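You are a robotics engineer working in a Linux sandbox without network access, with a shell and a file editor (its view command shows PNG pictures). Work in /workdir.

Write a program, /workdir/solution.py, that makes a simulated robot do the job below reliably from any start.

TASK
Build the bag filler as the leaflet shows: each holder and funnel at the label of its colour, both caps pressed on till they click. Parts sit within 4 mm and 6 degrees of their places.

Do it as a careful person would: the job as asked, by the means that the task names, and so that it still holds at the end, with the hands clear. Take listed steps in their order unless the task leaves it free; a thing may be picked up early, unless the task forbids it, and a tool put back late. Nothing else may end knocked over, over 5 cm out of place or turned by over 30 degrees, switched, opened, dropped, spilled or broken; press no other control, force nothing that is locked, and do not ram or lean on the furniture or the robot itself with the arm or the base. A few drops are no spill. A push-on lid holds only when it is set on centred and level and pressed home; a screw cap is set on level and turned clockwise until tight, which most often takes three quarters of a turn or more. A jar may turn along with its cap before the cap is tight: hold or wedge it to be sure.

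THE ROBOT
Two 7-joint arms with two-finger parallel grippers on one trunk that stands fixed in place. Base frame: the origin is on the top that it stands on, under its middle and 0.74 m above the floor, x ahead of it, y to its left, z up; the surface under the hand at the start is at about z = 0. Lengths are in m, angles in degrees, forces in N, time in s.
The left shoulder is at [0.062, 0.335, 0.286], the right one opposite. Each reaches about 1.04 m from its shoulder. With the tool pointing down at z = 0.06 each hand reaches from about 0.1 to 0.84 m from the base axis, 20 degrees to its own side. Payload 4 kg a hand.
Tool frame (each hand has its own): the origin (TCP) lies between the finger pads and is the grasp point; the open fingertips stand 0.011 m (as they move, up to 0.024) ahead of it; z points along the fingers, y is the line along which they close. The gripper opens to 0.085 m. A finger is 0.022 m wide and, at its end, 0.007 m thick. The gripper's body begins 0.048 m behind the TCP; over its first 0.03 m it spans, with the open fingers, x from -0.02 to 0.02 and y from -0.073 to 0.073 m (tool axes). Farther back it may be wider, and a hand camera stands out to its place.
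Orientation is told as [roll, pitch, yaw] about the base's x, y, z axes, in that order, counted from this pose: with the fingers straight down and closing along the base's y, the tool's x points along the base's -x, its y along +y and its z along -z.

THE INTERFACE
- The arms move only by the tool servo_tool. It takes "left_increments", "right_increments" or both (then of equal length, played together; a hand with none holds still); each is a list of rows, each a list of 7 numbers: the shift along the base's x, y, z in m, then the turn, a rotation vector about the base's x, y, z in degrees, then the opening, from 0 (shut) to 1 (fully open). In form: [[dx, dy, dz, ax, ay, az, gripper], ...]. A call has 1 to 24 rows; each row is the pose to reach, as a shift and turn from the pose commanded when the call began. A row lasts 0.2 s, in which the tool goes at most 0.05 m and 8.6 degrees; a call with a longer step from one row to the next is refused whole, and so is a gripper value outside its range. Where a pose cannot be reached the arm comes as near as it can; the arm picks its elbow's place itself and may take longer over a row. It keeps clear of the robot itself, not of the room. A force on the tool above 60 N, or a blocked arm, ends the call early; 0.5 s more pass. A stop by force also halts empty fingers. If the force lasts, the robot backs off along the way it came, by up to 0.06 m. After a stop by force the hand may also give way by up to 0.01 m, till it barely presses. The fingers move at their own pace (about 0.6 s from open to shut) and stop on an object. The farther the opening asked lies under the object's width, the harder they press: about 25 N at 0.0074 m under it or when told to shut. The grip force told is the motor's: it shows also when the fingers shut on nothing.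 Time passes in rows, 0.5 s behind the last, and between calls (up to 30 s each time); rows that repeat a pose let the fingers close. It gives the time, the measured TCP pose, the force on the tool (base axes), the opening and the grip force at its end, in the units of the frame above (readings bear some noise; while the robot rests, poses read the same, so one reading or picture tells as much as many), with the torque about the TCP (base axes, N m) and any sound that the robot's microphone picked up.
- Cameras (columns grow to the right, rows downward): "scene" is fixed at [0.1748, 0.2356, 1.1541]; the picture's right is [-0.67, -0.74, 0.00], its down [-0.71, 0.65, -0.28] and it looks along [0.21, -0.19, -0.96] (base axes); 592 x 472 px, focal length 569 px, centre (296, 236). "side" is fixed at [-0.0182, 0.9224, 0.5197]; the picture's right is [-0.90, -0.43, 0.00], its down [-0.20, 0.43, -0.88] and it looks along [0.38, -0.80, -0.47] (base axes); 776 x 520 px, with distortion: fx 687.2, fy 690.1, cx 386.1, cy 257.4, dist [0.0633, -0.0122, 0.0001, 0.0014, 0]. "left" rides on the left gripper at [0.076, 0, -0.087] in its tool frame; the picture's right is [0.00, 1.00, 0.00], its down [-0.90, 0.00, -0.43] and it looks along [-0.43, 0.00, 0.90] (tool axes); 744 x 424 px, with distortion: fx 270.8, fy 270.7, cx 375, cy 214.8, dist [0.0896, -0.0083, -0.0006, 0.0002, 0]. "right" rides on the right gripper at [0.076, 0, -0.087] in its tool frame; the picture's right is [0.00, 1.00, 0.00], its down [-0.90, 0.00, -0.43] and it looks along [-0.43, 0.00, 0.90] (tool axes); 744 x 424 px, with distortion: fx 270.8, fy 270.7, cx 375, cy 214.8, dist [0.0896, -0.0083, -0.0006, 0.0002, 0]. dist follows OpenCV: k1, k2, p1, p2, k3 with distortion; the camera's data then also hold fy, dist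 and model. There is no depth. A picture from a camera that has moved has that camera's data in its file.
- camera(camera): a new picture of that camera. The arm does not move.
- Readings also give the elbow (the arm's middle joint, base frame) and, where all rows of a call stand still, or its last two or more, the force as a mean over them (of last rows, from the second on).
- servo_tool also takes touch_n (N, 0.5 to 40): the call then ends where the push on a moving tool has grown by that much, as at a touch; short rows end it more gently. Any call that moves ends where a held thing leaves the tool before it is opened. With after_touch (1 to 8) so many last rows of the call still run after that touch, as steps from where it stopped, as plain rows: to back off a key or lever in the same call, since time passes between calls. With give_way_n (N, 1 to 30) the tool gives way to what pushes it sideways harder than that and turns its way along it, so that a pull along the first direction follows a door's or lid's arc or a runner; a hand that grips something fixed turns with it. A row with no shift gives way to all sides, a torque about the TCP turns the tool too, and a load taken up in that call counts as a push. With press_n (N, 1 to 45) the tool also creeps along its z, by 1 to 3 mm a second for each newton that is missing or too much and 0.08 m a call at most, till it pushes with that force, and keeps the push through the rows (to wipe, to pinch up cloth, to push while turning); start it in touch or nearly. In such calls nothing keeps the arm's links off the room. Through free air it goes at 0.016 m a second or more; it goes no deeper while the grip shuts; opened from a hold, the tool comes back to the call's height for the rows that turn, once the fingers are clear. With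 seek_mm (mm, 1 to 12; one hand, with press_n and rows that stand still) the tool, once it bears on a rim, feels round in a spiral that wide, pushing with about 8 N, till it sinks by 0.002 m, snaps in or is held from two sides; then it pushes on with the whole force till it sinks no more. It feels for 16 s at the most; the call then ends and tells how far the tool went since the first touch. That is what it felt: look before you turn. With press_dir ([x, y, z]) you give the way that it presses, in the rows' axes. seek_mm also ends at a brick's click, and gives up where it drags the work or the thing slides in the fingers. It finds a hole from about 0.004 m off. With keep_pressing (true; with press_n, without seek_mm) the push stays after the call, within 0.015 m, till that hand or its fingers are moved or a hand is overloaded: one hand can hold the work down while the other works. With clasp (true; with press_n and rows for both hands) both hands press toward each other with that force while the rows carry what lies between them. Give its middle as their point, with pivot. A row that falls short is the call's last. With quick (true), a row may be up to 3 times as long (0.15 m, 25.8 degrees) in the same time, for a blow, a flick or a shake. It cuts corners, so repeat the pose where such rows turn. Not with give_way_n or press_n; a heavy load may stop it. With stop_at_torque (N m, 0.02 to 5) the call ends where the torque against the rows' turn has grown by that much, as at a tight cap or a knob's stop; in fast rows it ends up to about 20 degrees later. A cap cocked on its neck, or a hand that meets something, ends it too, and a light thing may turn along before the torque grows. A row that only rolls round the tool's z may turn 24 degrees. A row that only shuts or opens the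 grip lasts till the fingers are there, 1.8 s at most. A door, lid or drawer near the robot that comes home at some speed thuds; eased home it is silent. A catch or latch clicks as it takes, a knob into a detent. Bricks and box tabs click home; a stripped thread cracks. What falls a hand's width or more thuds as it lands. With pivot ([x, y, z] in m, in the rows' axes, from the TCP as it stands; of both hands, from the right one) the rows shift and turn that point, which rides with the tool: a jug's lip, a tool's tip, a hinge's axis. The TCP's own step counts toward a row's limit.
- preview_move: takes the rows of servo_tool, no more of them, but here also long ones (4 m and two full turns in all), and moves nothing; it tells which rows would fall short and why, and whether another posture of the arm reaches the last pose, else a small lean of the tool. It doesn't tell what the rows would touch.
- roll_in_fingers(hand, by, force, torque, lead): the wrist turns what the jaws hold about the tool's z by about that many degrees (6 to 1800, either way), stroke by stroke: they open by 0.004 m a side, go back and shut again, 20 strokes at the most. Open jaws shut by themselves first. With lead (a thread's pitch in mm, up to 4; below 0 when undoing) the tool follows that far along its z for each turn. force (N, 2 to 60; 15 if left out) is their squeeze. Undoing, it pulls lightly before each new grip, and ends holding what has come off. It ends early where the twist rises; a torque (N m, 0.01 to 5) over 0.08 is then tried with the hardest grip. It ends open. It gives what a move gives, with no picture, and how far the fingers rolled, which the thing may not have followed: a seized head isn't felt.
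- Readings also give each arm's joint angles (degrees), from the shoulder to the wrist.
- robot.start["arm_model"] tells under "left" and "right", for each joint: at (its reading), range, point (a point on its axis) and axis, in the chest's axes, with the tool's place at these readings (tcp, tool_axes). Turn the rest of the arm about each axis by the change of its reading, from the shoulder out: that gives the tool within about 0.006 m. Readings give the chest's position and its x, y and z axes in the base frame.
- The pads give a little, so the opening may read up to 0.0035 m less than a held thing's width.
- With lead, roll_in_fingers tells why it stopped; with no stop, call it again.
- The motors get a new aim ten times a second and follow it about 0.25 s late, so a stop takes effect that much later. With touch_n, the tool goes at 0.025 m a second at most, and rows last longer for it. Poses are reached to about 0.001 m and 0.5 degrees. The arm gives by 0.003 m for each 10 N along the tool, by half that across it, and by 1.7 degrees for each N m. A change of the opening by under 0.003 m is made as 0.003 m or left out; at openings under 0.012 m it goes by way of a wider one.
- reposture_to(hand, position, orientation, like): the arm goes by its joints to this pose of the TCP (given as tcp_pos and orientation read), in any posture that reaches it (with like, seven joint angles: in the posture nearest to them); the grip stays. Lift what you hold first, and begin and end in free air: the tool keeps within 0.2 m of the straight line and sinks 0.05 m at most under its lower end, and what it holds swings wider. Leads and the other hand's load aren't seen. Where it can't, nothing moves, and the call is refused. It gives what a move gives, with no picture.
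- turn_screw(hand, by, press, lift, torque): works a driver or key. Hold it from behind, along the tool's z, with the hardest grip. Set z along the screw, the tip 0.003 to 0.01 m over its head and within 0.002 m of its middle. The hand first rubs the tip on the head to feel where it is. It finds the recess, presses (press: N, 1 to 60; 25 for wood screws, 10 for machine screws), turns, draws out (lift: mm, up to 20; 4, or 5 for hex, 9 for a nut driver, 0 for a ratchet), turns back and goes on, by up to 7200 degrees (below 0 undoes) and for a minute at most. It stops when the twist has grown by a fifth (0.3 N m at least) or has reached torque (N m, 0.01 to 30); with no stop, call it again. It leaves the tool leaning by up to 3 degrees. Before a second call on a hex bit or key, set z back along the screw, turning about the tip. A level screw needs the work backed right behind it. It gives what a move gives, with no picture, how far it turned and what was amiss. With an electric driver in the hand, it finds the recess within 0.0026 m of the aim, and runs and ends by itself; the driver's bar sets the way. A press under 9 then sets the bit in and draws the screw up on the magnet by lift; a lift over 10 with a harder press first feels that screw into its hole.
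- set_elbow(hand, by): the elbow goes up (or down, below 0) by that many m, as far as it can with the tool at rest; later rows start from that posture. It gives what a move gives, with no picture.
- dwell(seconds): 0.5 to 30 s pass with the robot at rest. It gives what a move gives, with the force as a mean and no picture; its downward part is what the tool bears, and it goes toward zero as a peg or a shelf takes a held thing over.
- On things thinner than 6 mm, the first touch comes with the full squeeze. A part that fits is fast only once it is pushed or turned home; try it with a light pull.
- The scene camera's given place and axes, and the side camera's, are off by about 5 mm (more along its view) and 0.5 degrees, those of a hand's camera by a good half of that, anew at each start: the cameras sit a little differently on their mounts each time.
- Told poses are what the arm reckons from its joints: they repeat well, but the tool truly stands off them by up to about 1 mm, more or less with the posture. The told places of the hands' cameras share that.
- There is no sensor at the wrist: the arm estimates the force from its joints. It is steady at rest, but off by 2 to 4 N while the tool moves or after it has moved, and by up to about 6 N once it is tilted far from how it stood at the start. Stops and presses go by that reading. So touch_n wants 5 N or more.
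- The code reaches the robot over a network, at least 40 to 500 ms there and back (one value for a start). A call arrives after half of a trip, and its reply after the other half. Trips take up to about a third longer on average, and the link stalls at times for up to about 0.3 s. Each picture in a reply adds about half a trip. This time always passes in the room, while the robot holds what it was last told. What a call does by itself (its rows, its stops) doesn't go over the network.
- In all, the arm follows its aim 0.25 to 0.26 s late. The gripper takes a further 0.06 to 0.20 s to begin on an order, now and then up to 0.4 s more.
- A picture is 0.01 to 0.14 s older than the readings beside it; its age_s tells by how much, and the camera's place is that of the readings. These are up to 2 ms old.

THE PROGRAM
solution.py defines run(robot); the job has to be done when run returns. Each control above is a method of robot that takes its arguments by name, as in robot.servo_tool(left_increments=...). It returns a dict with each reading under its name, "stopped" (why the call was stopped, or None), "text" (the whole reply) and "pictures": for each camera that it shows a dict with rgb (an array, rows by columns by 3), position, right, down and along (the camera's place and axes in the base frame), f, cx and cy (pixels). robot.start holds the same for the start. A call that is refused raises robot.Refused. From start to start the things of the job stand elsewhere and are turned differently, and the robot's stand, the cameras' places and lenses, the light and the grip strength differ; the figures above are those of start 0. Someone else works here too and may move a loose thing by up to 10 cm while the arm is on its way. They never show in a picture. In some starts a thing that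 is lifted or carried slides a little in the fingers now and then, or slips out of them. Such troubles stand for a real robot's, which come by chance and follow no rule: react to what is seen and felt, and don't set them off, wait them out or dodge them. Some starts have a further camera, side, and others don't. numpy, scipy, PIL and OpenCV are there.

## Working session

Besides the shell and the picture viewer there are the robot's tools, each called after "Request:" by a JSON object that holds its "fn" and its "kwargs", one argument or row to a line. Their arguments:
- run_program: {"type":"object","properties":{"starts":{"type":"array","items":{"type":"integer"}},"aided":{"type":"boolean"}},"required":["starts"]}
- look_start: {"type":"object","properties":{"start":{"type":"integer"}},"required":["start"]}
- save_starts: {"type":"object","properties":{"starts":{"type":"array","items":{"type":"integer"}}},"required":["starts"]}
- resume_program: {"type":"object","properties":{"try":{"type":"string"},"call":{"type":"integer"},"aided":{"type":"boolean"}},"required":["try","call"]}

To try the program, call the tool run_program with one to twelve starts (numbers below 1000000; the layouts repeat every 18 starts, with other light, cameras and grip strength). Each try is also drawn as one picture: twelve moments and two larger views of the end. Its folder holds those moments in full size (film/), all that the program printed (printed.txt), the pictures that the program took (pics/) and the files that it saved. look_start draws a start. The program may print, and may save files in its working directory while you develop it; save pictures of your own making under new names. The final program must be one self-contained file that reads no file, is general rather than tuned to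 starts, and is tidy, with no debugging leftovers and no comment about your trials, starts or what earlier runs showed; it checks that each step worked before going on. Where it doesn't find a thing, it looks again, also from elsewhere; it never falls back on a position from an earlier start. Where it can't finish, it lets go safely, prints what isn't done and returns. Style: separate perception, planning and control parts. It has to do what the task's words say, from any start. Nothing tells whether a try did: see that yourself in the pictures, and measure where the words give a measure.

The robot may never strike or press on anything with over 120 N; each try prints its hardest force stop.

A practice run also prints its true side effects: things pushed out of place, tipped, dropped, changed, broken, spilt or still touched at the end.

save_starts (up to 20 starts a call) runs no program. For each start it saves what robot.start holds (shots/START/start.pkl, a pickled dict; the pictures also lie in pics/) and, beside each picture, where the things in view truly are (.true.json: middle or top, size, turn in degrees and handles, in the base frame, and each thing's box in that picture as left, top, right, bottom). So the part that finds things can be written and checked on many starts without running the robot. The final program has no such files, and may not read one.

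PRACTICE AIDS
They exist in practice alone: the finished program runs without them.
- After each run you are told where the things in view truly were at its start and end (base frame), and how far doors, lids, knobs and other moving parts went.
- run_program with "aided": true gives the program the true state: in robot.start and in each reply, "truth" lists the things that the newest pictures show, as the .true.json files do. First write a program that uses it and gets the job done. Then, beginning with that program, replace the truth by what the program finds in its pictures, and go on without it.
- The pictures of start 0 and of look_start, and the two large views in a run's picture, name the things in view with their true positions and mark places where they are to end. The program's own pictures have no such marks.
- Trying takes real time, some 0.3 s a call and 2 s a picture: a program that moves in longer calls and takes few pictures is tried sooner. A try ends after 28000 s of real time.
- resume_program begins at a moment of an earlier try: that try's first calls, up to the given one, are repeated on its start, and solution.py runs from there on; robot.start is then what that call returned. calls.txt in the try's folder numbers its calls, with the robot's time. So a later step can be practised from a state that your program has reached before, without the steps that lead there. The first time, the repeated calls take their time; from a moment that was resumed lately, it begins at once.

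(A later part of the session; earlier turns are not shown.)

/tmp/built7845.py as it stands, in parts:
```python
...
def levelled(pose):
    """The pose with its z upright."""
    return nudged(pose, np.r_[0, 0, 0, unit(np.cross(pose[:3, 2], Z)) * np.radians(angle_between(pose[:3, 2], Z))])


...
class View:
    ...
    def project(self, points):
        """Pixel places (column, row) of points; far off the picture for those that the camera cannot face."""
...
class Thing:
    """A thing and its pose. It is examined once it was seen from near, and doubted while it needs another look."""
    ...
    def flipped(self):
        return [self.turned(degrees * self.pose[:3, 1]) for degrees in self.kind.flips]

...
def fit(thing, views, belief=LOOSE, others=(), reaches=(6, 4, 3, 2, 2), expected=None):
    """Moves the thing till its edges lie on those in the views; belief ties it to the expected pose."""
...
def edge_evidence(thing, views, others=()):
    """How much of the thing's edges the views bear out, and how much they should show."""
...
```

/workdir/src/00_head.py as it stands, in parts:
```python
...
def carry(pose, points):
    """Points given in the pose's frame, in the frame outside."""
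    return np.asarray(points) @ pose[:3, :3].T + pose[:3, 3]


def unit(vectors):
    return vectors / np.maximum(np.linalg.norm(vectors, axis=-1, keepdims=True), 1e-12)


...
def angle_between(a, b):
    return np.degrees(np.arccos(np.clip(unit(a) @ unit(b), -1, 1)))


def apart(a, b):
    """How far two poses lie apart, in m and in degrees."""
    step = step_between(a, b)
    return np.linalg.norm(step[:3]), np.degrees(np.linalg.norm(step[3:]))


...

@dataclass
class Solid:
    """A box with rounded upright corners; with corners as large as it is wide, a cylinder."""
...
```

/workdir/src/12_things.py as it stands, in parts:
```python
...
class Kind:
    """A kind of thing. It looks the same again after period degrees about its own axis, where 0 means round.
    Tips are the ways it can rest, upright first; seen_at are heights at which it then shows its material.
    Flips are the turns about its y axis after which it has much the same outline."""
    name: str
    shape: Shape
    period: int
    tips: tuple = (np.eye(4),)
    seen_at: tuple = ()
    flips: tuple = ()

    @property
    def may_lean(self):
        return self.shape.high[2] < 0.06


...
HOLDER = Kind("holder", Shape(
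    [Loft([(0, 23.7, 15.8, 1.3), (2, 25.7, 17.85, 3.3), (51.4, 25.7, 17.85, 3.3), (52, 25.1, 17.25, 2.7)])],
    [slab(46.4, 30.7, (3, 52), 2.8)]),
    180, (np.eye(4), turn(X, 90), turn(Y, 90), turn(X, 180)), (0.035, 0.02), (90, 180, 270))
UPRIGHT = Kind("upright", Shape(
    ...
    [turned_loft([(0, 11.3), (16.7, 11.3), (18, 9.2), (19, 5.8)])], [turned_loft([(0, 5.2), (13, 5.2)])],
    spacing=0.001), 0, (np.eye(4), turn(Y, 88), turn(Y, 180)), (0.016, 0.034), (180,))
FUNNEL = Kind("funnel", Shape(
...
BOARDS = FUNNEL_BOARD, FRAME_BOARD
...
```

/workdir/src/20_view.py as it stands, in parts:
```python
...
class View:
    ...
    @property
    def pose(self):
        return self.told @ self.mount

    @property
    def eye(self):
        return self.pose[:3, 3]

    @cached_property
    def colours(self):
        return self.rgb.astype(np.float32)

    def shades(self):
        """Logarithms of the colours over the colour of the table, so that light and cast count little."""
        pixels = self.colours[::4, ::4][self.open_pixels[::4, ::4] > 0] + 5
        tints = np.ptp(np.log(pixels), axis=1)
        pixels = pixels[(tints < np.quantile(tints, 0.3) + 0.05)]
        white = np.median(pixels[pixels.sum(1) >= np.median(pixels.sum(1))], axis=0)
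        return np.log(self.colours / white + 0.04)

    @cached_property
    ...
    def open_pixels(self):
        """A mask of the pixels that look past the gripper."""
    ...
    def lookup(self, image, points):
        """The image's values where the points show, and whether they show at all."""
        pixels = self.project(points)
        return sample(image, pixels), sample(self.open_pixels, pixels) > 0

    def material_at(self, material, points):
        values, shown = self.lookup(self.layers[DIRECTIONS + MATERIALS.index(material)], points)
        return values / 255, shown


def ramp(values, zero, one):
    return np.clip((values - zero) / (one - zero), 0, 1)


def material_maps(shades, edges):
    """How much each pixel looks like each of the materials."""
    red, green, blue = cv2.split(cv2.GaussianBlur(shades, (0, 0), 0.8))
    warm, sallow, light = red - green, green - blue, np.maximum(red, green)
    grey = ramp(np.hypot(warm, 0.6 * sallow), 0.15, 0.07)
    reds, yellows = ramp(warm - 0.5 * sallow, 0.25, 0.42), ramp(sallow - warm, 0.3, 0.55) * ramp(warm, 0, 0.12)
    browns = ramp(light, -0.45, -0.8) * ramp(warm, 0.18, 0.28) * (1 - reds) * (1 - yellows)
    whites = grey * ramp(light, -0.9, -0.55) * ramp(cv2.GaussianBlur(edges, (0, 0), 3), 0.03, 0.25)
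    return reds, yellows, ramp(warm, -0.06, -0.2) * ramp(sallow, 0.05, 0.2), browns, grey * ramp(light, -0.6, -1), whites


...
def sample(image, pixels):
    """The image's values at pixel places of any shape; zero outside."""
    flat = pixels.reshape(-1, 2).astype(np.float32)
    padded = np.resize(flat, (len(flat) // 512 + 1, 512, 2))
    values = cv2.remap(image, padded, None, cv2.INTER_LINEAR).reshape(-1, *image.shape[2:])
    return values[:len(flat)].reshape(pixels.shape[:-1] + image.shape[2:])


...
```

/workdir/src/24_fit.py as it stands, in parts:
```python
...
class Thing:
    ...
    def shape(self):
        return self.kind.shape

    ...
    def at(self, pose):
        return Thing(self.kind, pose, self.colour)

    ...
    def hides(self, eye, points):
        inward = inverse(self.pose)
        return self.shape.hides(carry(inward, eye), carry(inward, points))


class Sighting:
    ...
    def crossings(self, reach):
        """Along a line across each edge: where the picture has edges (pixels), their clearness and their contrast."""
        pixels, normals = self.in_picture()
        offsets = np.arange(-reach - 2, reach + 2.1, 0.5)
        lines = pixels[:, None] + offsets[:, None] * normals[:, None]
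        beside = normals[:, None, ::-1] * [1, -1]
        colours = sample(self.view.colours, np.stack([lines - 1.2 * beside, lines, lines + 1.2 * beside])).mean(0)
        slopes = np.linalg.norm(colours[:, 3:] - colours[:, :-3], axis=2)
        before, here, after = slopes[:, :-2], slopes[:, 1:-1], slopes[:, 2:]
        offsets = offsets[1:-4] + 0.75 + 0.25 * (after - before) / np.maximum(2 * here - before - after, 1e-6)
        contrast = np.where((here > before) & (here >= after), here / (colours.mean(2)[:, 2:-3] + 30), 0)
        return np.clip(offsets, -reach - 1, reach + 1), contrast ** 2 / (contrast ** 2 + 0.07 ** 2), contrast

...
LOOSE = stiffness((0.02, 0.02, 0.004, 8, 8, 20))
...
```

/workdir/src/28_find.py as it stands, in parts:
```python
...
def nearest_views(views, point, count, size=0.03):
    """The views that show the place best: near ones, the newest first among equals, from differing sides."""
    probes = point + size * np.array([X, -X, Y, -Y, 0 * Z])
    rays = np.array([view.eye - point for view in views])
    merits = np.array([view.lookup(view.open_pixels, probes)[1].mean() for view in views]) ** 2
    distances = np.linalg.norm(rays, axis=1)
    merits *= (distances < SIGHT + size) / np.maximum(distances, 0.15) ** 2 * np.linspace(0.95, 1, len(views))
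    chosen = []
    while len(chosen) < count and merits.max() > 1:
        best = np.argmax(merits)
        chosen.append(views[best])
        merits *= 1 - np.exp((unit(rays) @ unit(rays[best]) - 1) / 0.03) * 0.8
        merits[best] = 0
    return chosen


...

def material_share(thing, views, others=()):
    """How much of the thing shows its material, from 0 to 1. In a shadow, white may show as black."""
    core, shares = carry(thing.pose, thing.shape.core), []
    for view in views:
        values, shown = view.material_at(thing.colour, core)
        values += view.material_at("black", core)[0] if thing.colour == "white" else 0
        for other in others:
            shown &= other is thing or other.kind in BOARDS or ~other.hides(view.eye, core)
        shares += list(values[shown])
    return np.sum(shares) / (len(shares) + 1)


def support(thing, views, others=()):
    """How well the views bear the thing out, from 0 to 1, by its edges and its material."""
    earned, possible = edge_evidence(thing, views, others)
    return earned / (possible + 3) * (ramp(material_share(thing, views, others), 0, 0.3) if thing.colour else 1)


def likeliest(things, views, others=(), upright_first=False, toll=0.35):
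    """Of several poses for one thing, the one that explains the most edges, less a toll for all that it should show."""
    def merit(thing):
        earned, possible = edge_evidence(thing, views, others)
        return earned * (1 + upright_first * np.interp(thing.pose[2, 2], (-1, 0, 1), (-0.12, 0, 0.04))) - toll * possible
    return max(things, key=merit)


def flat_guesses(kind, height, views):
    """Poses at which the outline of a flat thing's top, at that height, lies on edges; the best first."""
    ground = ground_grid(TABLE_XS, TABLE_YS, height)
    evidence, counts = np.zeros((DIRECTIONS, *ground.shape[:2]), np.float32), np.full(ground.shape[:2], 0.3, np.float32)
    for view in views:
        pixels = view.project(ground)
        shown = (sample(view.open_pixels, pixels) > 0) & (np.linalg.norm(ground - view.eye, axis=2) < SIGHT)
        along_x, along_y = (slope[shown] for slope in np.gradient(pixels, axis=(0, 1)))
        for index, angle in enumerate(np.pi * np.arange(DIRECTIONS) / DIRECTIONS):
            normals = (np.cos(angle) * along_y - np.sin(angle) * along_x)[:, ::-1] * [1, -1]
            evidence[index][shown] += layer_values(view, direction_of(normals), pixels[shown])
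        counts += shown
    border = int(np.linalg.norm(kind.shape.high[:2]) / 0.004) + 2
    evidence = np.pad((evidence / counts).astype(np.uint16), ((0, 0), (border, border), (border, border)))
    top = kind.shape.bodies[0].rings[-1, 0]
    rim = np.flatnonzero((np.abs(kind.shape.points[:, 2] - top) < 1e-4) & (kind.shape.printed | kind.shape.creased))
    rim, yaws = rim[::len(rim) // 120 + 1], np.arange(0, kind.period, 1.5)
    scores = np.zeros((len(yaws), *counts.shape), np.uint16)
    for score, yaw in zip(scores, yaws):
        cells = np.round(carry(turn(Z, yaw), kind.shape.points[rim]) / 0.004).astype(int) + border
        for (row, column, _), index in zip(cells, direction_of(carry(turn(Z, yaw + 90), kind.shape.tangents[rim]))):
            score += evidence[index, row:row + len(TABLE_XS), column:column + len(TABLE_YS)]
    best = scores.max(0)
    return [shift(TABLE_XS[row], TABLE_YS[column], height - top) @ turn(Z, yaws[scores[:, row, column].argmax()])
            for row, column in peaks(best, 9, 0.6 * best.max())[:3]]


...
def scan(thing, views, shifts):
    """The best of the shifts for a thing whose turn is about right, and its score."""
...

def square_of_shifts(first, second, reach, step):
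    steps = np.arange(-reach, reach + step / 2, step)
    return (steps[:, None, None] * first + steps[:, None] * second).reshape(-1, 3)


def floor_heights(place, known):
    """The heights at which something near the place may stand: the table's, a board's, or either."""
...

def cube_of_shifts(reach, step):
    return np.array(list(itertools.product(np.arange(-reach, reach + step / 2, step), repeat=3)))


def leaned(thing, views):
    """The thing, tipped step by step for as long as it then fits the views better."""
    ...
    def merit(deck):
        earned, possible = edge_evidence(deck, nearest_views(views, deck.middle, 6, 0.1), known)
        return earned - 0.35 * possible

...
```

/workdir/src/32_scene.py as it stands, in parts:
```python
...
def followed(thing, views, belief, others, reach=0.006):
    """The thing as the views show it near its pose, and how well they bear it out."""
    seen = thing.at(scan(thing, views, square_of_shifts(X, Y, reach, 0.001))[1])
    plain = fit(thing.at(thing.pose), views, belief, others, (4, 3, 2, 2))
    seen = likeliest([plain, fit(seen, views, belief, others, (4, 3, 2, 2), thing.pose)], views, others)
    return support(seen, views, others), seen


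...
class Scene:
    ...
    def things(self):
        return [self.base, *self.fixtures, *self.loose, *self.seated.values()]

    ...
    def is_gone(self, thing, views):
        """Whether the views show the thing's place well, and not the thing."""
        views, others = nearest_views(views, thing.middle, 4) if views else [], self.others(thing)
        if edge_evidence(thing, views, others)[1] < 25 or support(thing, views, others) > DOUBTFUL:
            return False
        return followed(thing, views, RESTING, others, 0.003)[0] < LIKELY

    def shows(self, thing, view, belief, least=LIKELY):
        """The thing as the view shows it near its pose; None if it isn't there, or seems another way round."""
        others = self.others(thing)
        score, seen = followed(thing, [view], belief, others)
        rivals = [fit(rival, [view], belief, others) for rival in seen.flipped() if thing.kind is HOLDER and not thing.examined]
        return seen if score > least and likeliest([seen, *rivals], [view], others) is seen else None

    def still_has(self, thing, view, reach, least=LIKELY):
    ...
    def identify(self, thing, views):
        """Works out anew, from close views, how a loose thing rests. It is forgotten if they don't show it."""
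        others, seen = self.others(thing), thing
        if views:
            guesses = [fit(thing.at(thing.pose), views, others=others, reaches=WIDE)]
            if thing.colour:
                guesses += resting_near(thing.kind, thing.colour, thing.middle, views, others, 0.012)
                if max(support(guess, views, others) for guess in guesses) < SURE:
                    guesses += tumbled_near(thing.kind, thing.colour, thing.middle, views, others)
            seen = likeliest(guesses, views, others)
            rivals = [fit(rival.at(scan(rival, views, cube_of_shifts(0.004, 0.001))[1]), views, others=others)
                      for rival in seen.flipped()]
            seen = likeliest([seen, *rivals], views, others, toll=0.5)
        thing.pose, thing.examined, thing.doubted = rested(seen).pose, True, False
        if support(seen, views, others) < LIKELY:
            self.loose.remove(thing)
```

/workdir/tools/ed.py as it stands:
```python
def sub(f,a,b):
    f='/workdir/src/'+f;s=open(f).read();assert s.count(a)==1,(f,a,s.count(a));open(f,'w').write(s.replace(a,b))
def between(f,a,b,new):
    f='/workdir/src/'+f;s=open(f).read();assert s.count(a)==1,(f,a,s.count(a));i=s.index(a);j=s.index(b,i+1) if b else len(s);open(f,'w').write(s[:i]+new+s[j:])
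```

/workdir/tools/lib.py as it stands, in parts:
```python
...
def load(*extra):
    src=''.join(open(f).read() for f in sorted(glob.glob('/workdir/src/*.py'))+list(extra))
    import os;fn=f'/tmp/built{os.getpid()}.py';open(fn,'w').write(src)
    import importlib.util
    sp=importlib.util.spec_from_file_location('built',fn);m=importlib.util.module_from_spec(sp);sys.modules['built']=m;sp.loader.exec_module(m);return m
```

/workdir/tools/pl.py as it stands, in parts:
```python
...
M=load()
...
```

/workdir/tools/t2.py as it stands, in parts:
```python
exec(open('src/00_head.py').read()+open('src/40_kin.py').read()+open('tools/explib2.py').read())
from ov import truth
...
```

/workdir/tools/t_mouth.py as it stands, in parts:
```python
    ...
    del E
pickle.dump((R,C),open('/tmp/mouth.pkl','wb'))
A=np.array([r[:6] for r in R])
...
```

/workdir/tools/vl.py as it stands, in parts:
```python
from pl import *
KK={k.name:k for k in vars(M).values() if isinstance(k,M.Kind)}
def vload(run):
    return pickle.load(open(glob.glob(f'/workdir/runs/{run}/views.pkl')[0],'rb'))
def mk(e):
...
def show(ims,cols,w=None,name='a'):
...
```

```bash
cd /workdir/tools;cat > t_b.py <<'E'
from vl import *
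R,C=pickle.load(open('/tmp/mouth.pkl','rb'))
rng=np.random.default_rng(1)
up=[c for c in C if c[3]<5];dn=[c for c in C if c[3]>170]
sel=sorted([up[i] for i in rng.permutation(len(up))[:32]]+dn[::3][:16],key=lambda c:(c[3]>90,c[0]))
ims=[];cur=None
for run,i,pose,tilt,centre in sel:
    if run!=cur: E=vload(run);cur=run
    v=mk(E[i]);t=M.Thing(M.CAP,M.levelled(pose),'black');z=centre[2]-0.01
    if abs(z)>0.002 and abs(z-0.008)>0.002: print('odd',z)
    t.pose[2,3]=0.008 if z>0.004 else 0
    H=[M.fit(h,[v],M.STANDING) for h in [t]+t.flipped()];ev=[M.edge_evidence(h,[v]) for h in H]
    print(run,i,E[i]['tag'],round(tilt),[(round(e),round(p),round(e-.5*p,1)) for e,p in ev],round(np.linalg.norm(v.eye-t.middle),2))
    px=v.project(t.middle).astype(int);r=26;im=v.rgb[max(px[1]-r,0):px[1]+r,max(px[0]-r,0):px[0]+r,::-1]
    if im.size: ims.append(cv2.resize((255*(im/255)**0.55).astype('uint8'),(156,156),interpolation=cv2.INTER_CUBIC))
show(ims,8)
E
export OMP_NUM_THREADS=1; python3 t_b.py
```

```text
015_start1 56 _grasp 0 [(59, 78, np.float64(19.8)), (52, 100, np.float64(2.1))] 0.13
015_start1 55 take 0 [(53, 76, np.float64(15.3)), (52, 109, np.float64(-2.6))] 0.15
016_start0 85 take 0 [(50, 57, np.float64(21.8)), (47, 70, np.float64(12.4))] 0.2
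016_start0 90 take 0 [(46, 53, np.float64(19.9)), (40, 65, np.float64(7.6))] 0.2
016_start0 86 _grasp 0 [(61, 76, np.float64(22.7)), (46, 94, np.float64(-0.6))] 0.13
016_start1 60 take 0 [(45, 56, np.float64(17.4)), (40, 70, np.float64(5.5))] 0.19
016_start1 66 _grasp 0 [(56, 79, np.float64(16.3)), (47, 102, np.float64(-4.7))] 0.13
016_start14 64 take 0 [(48, 55, np.float64(21.0)), (45, 69, np.float64(10.4))] 0.19
016_start5 71 take 0 [(45, 55, np.float64(17.2)), (43, 73, np.float64(6.2))] 0.19
016_start5 66 _grasp 0 [(80, 103, np.float64(29.1)), (49, 128, np.float64(-14.5))] 0.18
018_start10 73 take 0 [(42, 51, np.float64(15.9)), (43, 71, np.float64(7.7))] 0.19
018_start10 62 take 0 [(52, 71, np.float64(16.4)), (42, 88, np.float64(-2.3))] 0.22
018_start10 68 take 0 [(43, 54, np.float64(16.4)), (46, 73, np.float64(9.3))] 0.2
018_start4 61 take 0 [(56, 68, np.float64(22.2)), (48, 84, np.float64(6.3))] 0.23
018_start4 67 take 0 [(56, 63, np.float64(24.3)), (56, 83, np.float64(14.5))] 0.19
019_start11 100 _grasp 0 [(85, 110, np.float64(29.9)), (53, 145, np.float64(-20.0))] 0.16
019_start11 96 views_from 0 [(17, 19, np.float64(7.2)), (18, 21, np.float64(8.1))] 0.21
019_start11 99 take 0 [(28, 33, np.float64(11.3)), (27, 45, np.float64(4.6))] 0.24
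019_start11 81 views_from 0 [(51, 62, np.float64(20.3)), (41, 76, np.float64(3.7))] 0.21
019_start15 66 views_from 0 [(0, 0, 0.0), (0, 0, 0.0)] 0.2
019_start15 66 views_from 0 [(72, 90, np.float64(27.4)), (55, 113, np.float64(-1.6))] 0.22
019_start15 67 views_from 0 [(0, 0, 0.0), (0, 0, 0.0)] 0.16
019_start15 67 views_from 0 [(0, 0, 0.0), (0, 0, 0.0)] 0.19
019_start17 76 _grasp 0 [(40, 51, np.float64(14.6)), (50, 68, np.float64(16.1))] 0.21
019_start6 127 views_from 0 [(22, 27, np.float64(8.7)), (21, 28, np.float64(6.5))] 0.22
019_start6 146 _grasp 0 [(36, 108, np.float64(-17.8)), (38, 133, np.float64(-28.0))] 0.13
019_start6 156 take 0 [(50, 58, np.float64(21.2)), (54, 80, np.float64(14.3))] 0.19
019_start6 122 _grasp 0 [(35, 40, np.float64(15.0)), (38, 59, np.float64(8.5))] 0.23
019_start6 128 views_from 0 [(45, 67, np.float64(11.7)), (48, 86, np.float64(4.5))] 0.2
019_start6 161 take 0 [(44, 52, np.float64(17.8)), (46, 73, np.float64(9.8))] 0.19
019_start6 150 take 0 [(53, 64, np.float64(20.7)), (55, 87, np.float64(11.6))] 0.19
019_start8 122 views_from 0 [(59, 70, np.float64(24.1)), (53, 88, np.float64(9.2))] 0.16
019_start8 121 take 180 [(47, 54, np.float64(20.2)), (52, 71, np.float64(16.2))] 0.19
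019_start8 137 _grasp 180 [(56, 80, np.float64(16.4)), (68, 106, np.float64(14.8))] 0.13
019_start8 145 _grasp 180 [(51, 81, np.float64(10.5)), (69, 103, np.float64(17.6))] 0.13
019_start8 153 _grasp 180 [(55, 80, np.float64(15.5)), (65, 102, np.float64(13.6))] 0.13
019_start8 160 views_from 180 [(44, 65, np.float64(11.0)), (59, 85, np.float64(16.5))] 0.16
019_start8 163 _grasp 180 [(57, 82, np.float64(15.8)), (67, 102, np.float64(15.9))] 0.13
019_start8 171 _grasp 180 [(56, 76, np.float64(17.7)), (62, 98, np.float64(12.7))] 0.13
019_start8 179 _grasp 180 [(53, 80, np.float64(13.2)), (71, 101, np.float64(20.5))] 0.13
019_start8 197 put 180 [(48, 55, np.float64(20.3)), (60, 73, np.float64(22.9))] 0.2
019_start8 205 put 180 [(43, 49, np.float64(18.1)), (52, 65, np.float64(19.8))] 0.21
019_start8 213 put 180 [(49, 58, np.float64(20.5)), (58, 73, np.float64(21.5))] 0.19
019_start8 221 put 180 [(46, 53, np.float64(19.0)), (56, 69, np.float64(21.3))] 0.19
019_start8 229 put 180 [(49, 57, np.float64(20.4)), (58, 73, np.float64(21.1))] 0.19
019_start8 237 put 180 [(44, 53, np.float64(17.4)), (57, 74, np.float64(20.1))] 0.2
```

View /workdir/view/a.png

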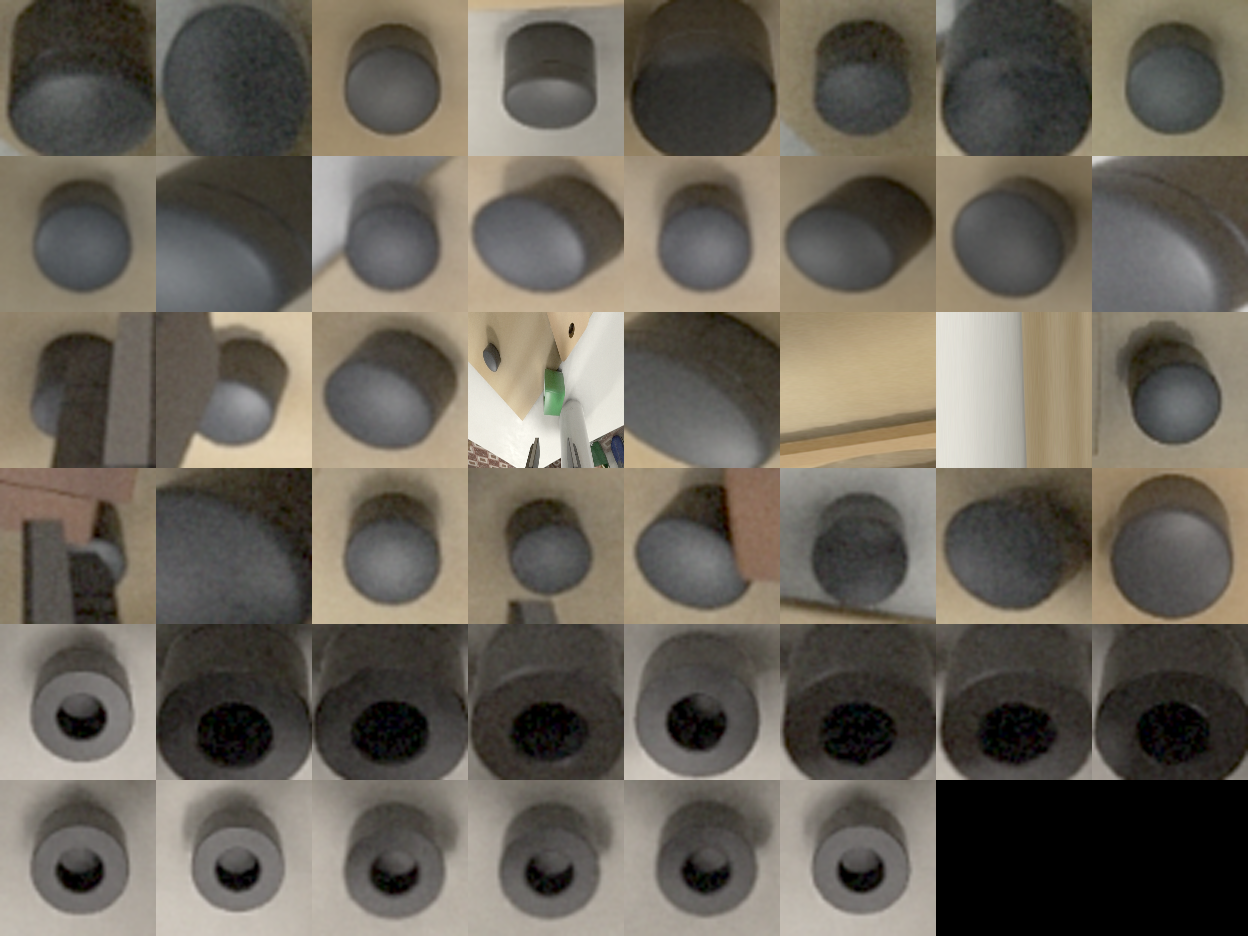

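```bash
cd /workdir; cat tools/ed.py; cp -r src /tmp/src_019; python3 - <<'E'
import sys;sys.path.insert(0,'/workdir/tools')
from ed import *
import os;os.chdir('/workdir')
S='/workdir/src/'
# material
sub(S+'20_view.py','''    reds, yellows = ramp(warm - 0.5 * sallow, 0.25, 0.42), ramp(sallow - warm, 0.3, 0.55) * ramp(warm, 0, 0.12)
    browns = ramp(light, -0.45, -0.8) * ramp(warm, 0.18, 0.28) * (1 - reds) * (1 - yellows)
''','''    ruddy = warm - 0.7 * sallow
    reds, yellows = ramp(ruddy, 0.23, 0.38), ramp(sallow - warm, 0.3, 0.55) * ramp(warm, 0, 0.12)
    browns = np.maximum(ramp(light, -0.45, -0.8) * ramp(warm, 0.18, 0.28), ramp(ruddy, 0.06, 0.12) * ramp(warm, 0.1, 0.16))
    browns *= (1 - reds) * (1 - yellows)
''')
sub(S+'20_view.py','''    @cached_property
    def colours(self):
        return self.rgb.astype(np.float32)

''','')
sub(S+'20_view.py',"pixels = self.colours[::4, ::4][self.open_pixels[::4, ::4] > 0] + 5","pixels = self.rgb[::4, ::4][self.open_pixels[::4, ::4] > 0] + np.float32(5)")
sub(S+'20_view.py',"np.log(self.colours / white + 0.04)","np.log(self.rgb / white + 0.04)")
sub(S+'24_fit.py',"colours = sample(self.view.colours, np.stack(","colours = sample(self.view.rgb, np.stack(")
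# mouth
sub(S+'12_things.py','''    Flips are the turns about its y axis after which it has much the same outline."""''','''    Flips are the turns about its y axis after which it has much the same outline; its mouth, a patch of
    points over its open end, tells them apart."""''')
sub(S+'12_things.py','''    flips: tuple = ()
''','''    flips: tuple = ()
    mouth: np.ndarray = None
''')
sub(S+'12_things.py','(0.035, 0.02), (90, 180, 270))','(0.035, 0.02), (90, 180, 270),\n    square_of_shifts(1.5 * X, Y, 0.0154, 0.0022) + 0.052 * Z)')
sub(S+'12_things.py','(0.016, 0.034), (180,))','(0.016, 0.034), (180,),\n    square_of_shifts(X, Y, 0.006, 0.001))')
sq='''def square_of_shifts(first, second, reach, step):
    steps = np.arange(-reach, reach + step / 2, step)
    return (steps[:, None, None] * first + steps[:, None] * second).reshape(-1, 3)


'''
cu='''def cube_of_shifts(reach, step):
    return np.array(list(itertools.product(np.arange(-reach, reach + step / 2, step), repeat=3)))


'''
sub(S+'28_find.py',sq,'');sub(S+'28_find.py',cu,'')
sub(S+'00_head.py','@dataclass\nclass Solid:',sq+cu+'@dataclass\nclass Solid:')
between(S+'28_find.py','def material_share(','def support(','''def in_sight(points, view, thing, others):
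    """Which of a thing's points the view shows, past the gripper and the other things."""
    shown = sample(view.open_pixels, view.project(points)) > 0
    for other in others:
        shown &= other is thing or other.kind in BOARDS or ~other.hides(view.eye, points)
    return shown


def material_share(thing, views, others=()):
    """How much of the thing shows its material, from 0 to 1. In a shadow, white may show as black."""
    core, shares = carry(thing.pose, thing.shape.core), []
    for view in views:
        values = view.material_at(thing.colour, core)[0]
        values += view.material_at("black", core)[0] if thing.colour == "white" else 0
        shares += list(values[in_sight(core, view, thing, others)])
    return np.sum(shares) / (len(shares) + 1)


def mouth_evidence(thing, views, others=()):
    """Above zero where the views show the thing's open end as patchy, below zero where it is as even as a wall."""
    mouth, evidence = carry(thing.pose, thing.kind.mouth), 0.0
    for view in views:
        shown = in_sight(mouth, view, thing, others)
        if shown.mean() > 0.5:
            facing = unit(view.eye - mouth.mean(0)) @ unit(mouth.mean(0) - thing.middle)
            patchiness = np.log(view.lookup(view.rgb, mouth[shown])[0].max(1) + 8.0).std()
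            evidence += ramp(facing, 0.25, 0.6) * (patchiness - 0.3)
    return evidence


''')
between(S+'28_find.py','def likeliest(','def flat_guesses(','''def merit(thing, views, others=()):
    """How many edges the thing explains, less a toll for all that it should show."""
    earned, possible = edge_evidence(thing, views, others)
    return earned - 0.35 * possible


def likeliest(things, views, others=(), upright_first=False):
    """Of several poses for one thing, the one with the most merit."""
    def weighed(thing):
        favour = upright_first * np.interp(thing.pose[2, 2], (-1, 0, 1), (-0.24, 0, 0.08))
        value = merit(thing, views, others)
        return value + favour * abs(value)
    return max(things, key=weighed)


def right_way_round(thing, views, belief, others):
    """The thing itself, or the thing flipped if the views show its open end elsewhere."""
    ways = [thing] + [fit(way, views, belief, others) for way in thing.flipped()]
    return ways[1:] and max(ways, key=lambda way: merit(way, views, others) + 200 * mouth_evidence(way, views, others)) or thing


''')
sub(S+'28_find.py','''    rays = np.array([view.eye - point for view in views])''','''    rays = np.reshape([view.eye - point for view in views], (-1, 3))''')
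sub(S+'28_find.py','while len(chosen) < count and merits.max() > 1:','while len(chosen) < count and merits.max(initial=0) > 1:')
sub(S+'32_scene.py','''        rivals = [fit(rival, [view], belief, others) for rival in seen.flipped() if thing.kind is HOLDER and not thing.examined]
        return seen if score > least and likeliest([seen, *rivals], [view], others) is seen else None
''','''        return seen if score > least and (thing.examined or right_way_round(seen, [view], belief, others) is seen) else None
''')
sub(S+'32_scene.py','''            seen = likeliest(guesses, views, others)
            rivals = [fit(rival.at(scan(rival, views, cube_of_shifts(0.004, 0.001))[1]), views, others=others)
                      for rival in seen.flipped()]
            seen = likeliest([seen, *rivals], views, others, toll=0.5)
''','''            seen = right_way_round(likeliest(guesses, views, others), views, LOOSE, others)
''')
sub(S+'32_scene.py',"nearest_views(views, thing.middle, 4) if views else [], self","nearest_views(views, thing.middle, 4), self")
E
grep -n "colours" src/2*.py src/3*.py | head -20; python3 -c "import cv2;print(cv2.__version__,hasattr(cv2,'createLineSegmentDetector'))"
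```

```text
def sub(f,a,b):
    f='/workdir/src/'+f;s=open(f).read();assert s.count(a)==1,(f,a,s.count(a));open(f,'w').write(s.replace(a,b))
def between(f,a,b,new):
    f='/workdir/src/'+f;s=open(f).read();assert s.count(a)==1,(f,a,s.count(a));i=s.index(a);j=s.index(b,i+1) if b else len(s);open(f,'w').write(s[:i]+new+s[j:])
src/20_view.py:34:    def colours(self):
src/20_view.py:38:        """Logarithms of the colours over the colour of the table, so that light and cast count little."""
src/20_view.py:39:        pixels = self.colours[::4, ::4][self.open_pixels[::4, ::4] > 0] + 5
src/20_view.py:43:        return np.log(self.colours / white + 0.04)
src/24_fit.py:77:        colours = sample(self.view.colours, np.stack([lines - 1.2 * beside, lines, lines + 1.2 * beside])).mean(0)
src/24_fit.py:78:        slopes = np.linalg.norm(colours[:, 3:] - colours[:, :-3], axis=2)
src/24_fit.py:81:        contrast = np.where((here > before) & (here >= after), here / (colours.mean(2)[:, 2:-3] + 30), 0)
src/28_find.py:268:def label_colours(base, views):
src/28_find.py:269:    """The colours of the base's labels, in the order of its stations, and how clearly they show, from 0 to 1."""
src/28_find.py:283:    clearness = [label_colours(guess, views)[0] for guess in guesses]
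src/32_scene.py:30:def leaflet_steps(colours):
src/32_scene.py:31:    """The slots, step by step as the leaflet fills them, for labels of these colours."""
src/32_scene.py:32:    stations = [(x / 1000, colour) for x, colour in zip(STATIONS, colours)]
src/32_scene.py:102:        self.steps = leaflet_steps(label_colours(base, views)[1])
4.12.0 TrueTraceback (most recent call last):
  File "<stdin>", line 6, in <module>
  File "/workdir/tools/ed.py", line 2, in sub
    f='/workdir/src/'+f;s=open(f).read();assert s.count(a)==1,(f,a,s.count(a));open(f,'w').write(s.replace(a,b))
                          ~~~~^^^
FileNotFoundError: [Errno 2] No such file or directory: '/workdir/src//workdir/src/20_view.py'
```

```bash
cd /workdir; python3 - <<'E'
import sys;sys.path.insert(0,'/workdir/tools')
from ed import *
S=''
sub(S+'20_view.py','''    reds, yellows = ramp(warm - 0.5 * sallow, 0.25, 0.42), ramp(sallow - warm, 0.3, 0.55) * ramp(warm, 0, 0.12)
    browns = ramp(light, -0.45, -0.8) * ramp(warm, 0.18, 0.28) * (1 - reds) * (1 - yellows)
''','''    ruddy = warm - 0.7 * sallow
    reds, yellows = ramp(ruddy, 0.23, 0.38), ramp(sallow - warm, 0.3, 0.55) * ramp(warm, 0, 0.12)
    browns = np.maximum(ramp(light, -0.45, -0.8) * ramp(warm, 0.18, 0.28), ramp(ruddy, 0.06, 0.12) * ramp(warm, 0.1, 0.16))
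    browns *= (1 - reds) * (1 - yellows)
''')
sub(S+'20_view.py','''    @cached_property
    def colours(self):
        return self.rgb.astype(np.float32)

''','')
sub(S+'20_view.py',"pixels = self.colours[::4, ::4][self.open_pixels[::4, ::4] > 0] + 5","pixels = self.rgb[::4, ::4][self.open_pixels[::4, ::4] > 0] + np.float32(5)")
sub(S+'20_view.py',"np.log(self.colours / white + 0.04)","np.log(self.rgb / white + 0.04)")
sub(S+'24_fit.py',"colours = sample(self.view.colours, np.stack(","colours = sample(self.view.rgb, np.stack(")
sub(S+'12_things.py','''    Flips are the turns about its y axis after which it has much the same outline."""''','''    Flips are the turns about its y axis after which it has much the same outline; its mouth, a patch of
    points over its open end, tells them apart."""''')
sub(S+'12_things.py','''    flips: tuple = ()
''','''    flips: tuple = ()
    mouth: np.ndarray = None
''')
sub(S+'12_things.py','(0.035, 0.02), (90, 180, 270))','(0.035, 0.02), (90, 180, 270),\n    square_of_shifts(1.5 * X, Y, 0.0154, 0.0022) + 0.052 * Z)')
sub(S+'12_things.py','(0.016, 0.034), (180,))','(0.016, 0.034), (180,),\n    square_of_shifts(X, Y, 0.006, 0.001))')
sq='''def square_of_shifts(first, second, reach, step):
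    steps = np.arange(-reach, reach + step / 2, step)
    return (steps[:, None, None] * first + steps[:, None] * second).reshape(-1, 3)


'''
cu='''def cube_of_shifts(reach, step):
    return np.array(list(itertools.product(np.arange(-reach, reach + step / 2, step), repeat=3)))


'''
sub(S+'28_find.py',sq,'');sub(S+'28_find.py',cu,'')
sub(S+'00_head.py','@dataclass\nclass Solid:',sq+cu+'@dataclass\nclass Solid:')
between(S+'28_find.py','def material_share(','def support(','''def in_sight(points, view, thing, others):
    """Which of a thing's points the view shows, past the gripper and the other things."""
    shown = sample(view.open_pixels, view.project(points)) > 0
    for other in others:
        shown &= other is thing or other.kind in BOARDS or ~other.hides(view.eye, points)
    return shown


def material_share(thing, views, others=()):
    """How much of the thing shows its material, from 0 to 1. In a shadow, white may show as black."""
    core, shares = carry(thing.pose, thing.shape.core), []
    for view in views:
        values = view.material_at(thing.colour, core)[0]
        values += view.material_at("black", core)[0] if thing.colour == "white" else 0
        shares += list(values[in_sight(core, view, thing, others)])
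    return np.sum(shares) / (len(shares) + 1)


def mouth_evidence(thing, views, others=()):
    """Above zero where the views show the thing's open end as patchy, below zero where it is as even as a wall."""
    mouth, evidence = carry(thing.pose, thing.kind.mouth), 0.0
    for view in views:
        shown = in_sight(mouth, view, thing, others)
        if shown.mean() > 0.5:
            facing = unit(view.eye - mouth.mean(0)) @ unit(mouth.mean(0) - thing.middle)
            patchiness = np.log(view.lookup(view.rgb, mouth[shown])[0].max(1) + 8.0).std()
            evidence += ramp(facing, 0.25, 0.6) * (patchiness - 0.3)
    return evidence


''')
between(S+'28_find.py','def likeliest(','def flat_guesses(','''def merit(thing, views, others=(), upright_first=False):
    """How many edges the thing explains, less a toll for all that it should show."""
    earned, possible = edge_evidence(thing, views, others)
    return earned * (1 + upright_first * np.interp(thing.pose[2, 2], (-1, 0, 1), (-0.12, 0, 0.04))) - 0.35 * possible


def likeliest(things, views, others=(), upright_first=False):
    return max(things, key=lambda thing: merit(thing, views, others, upright_first))


def right_way_round(thing, views, belief, others):
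    """The thing itself, or the thing flipped if the views show its open end elsewhere."""
    if not thing.kind.flips:
        return thing
    ways = [thing] + [fit(way, views, belief, others) for way in thing.flipped()]
    return max(ways, key=lambda way: merit(way, views, others) + 200 * mouth_evidence(way, views, others))


''')
sub(S+'28_find.py','''    rays = np.array([view.eye - point for view in views])''','''    rays = np.reshape([view.eye - point for view in views], (-1, 3))''')
sub(S+'28_find.py','while len(chosen) < count and merits.max() > 1:','while len(chosen) < count and merits.max(initial=0) > 1:')
sub(S+'32_scene.py','''        rivals = [fit(rival, [view], belief, others) for rival in seen.flipped() if thing.kind is HOLDER and not thing.examined]
        return seen if score > least and likeliest([seen, *rivals], [view], others) is seen else None
''','''        return seen if score > least and (thing.examined or right_way_round(seen, [view], belief, others) is seen) else None
''')
sub(S+'32_scene.py','''            seen = likeliest(guesses, views, others)
            rivals = [fit(rival.at(scan(rival, views, cube_of_shifts(0.004, 0.001))[1]), views, others=others)
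                      for rival in seen.flipped()]
            seen = likeliest([seen, *rivals], views, others, toll=0.5)
''','''            seen = right_way_round(likeliest(guesses, views, others), views, LOOSE, others)
''')
sub(S+'32_scene.py',"nearest_views(views, thing.middle, 4) if views else [], self","nearest_views(views, thing.middle, 4), self")
E
cd tools; cat > t_flip.py <<'E'
from vl import *
import os
n=M.Counter()
for run in sorted(os.listdir('/workdir/runs')):
    if not os.path.exists(f'/workdir/runs/{run}/views.pkl') or run<'015': continue
    E=vload(run)
    for i in range(24,len(E)):
        if E[i]['tag'] not in('take','_grasp','put','confirm'): continue
        c=[(np.linalg.norm(p[:3,3]-E[i]['tool'][:3,3]),j,nm) for j,(nm,p,_) in enumerate(E[i]['things']) if j>3]
        d,j,nm=min(c)
        if nm not in('holder','cap'): continue
        v=mk(E[i]);t=v.things[j];o=[x for x in v.things if x is not t]
        tr=[x for x in E[i]['truth'] or [] if x['name'].split()[-1]==nm and np.linalg.norm(x['centre']-t.middle)<0.007]
        if not tr: continue
        t=M.followed(t,[v],M.RESTING,o)[1];r=M.right_way_round(t,[v],M.RESTING,o)
        a=M.angle_between(t.pose[:3,2],M.Z);b=M.angle_between(r.pose[:3,2],M.Z);ok=abs(b-tr[0]['tilt'])<15 and (r is t or abs(a-b)>20);n[nm,round(tr[0]['tilt']/90),ok]+=1
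        if not ok: print(run,i,E[i]['tag'],nm,round(a),round(b),tr[0]['tilt'],[(round(M.merit(w,[v],o)),round(200*M.mouth_evidence(w,[v],o))) for w in (t,r)])
print(n)
E
export OMP_NUM_THREADS=1; time python3 t_flip.py
```

```text
015_start1 80 put cap 88 92 88 [(17, -46), (17, 0)]
015_start1 95 _grasp cap 179 179 0 [(26, -12), (26, -12)]
016_start2 103 take cap 0 180 0 [(5, 0), (6, 0)]
018_start10 101 take cap 0 180 0 [(9, 0), (11, 0)]
018_start13 58 put holder 90 90 90 [(54, 0), (77, 0)]
018_start13 63 take holder 0 90 0 [(6, 0), (10, 0)]
018_start13 83 take holder 0 90 0 [(6, 0), (7, 0)]
018_start13 93 take holder 0 90 0 [(0, 0), (3, 0)]
018_start13 98 take holder 0 90 0 [(6, 0), (9, 0)]
018_start13 103 take holder 0 90 0 [(6, 0), (11, 0)]
018_start4 38 take holder 164 85 15 [(47, 0), (50, 0)]
018_start4 41 put holder 90 90 90 [(46, 0), (50, 0)]
018_start4 47 _grasp holder 90 90 90 [(40, 9), (62, 0)]
019_start17 44 take holder 179 89 0 [(24, 0), (25, 0)]
019_start17 47 put holder 90 90 90 [(65, 0), (69, -1)]
019_start17 53 _grasp holder 90 90 90 [(48, 14), (69, 0)]
019_start17 66 _grasp holder 90 90 90 [(54, 0), (57, 0)]
019_start6 90 put holder 90 90 90 [(57, 0), (58, 0)]
019_start9 47 _grasp holder 93 87 93 [(67, 1), (68, 0)]
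019_start9 209 confirm cap 0 180 0 [(20, 0), (21, 0)]
Counter({('holder', 0, True): 257, ('cap', 0, True): 146, ('cap', 2, np.True_): 34, ('holder', 1, True): 26, ('holder', 1, np.False_): 8, ('holder', 0, np.False_): 7, ('cap', 1, True): 4, ('cap', 0, np.False_): 4, ('cap', 1, np.False_): 1})
real	2m34.089s
user	2m29.816s
sys	0m3.341s
```

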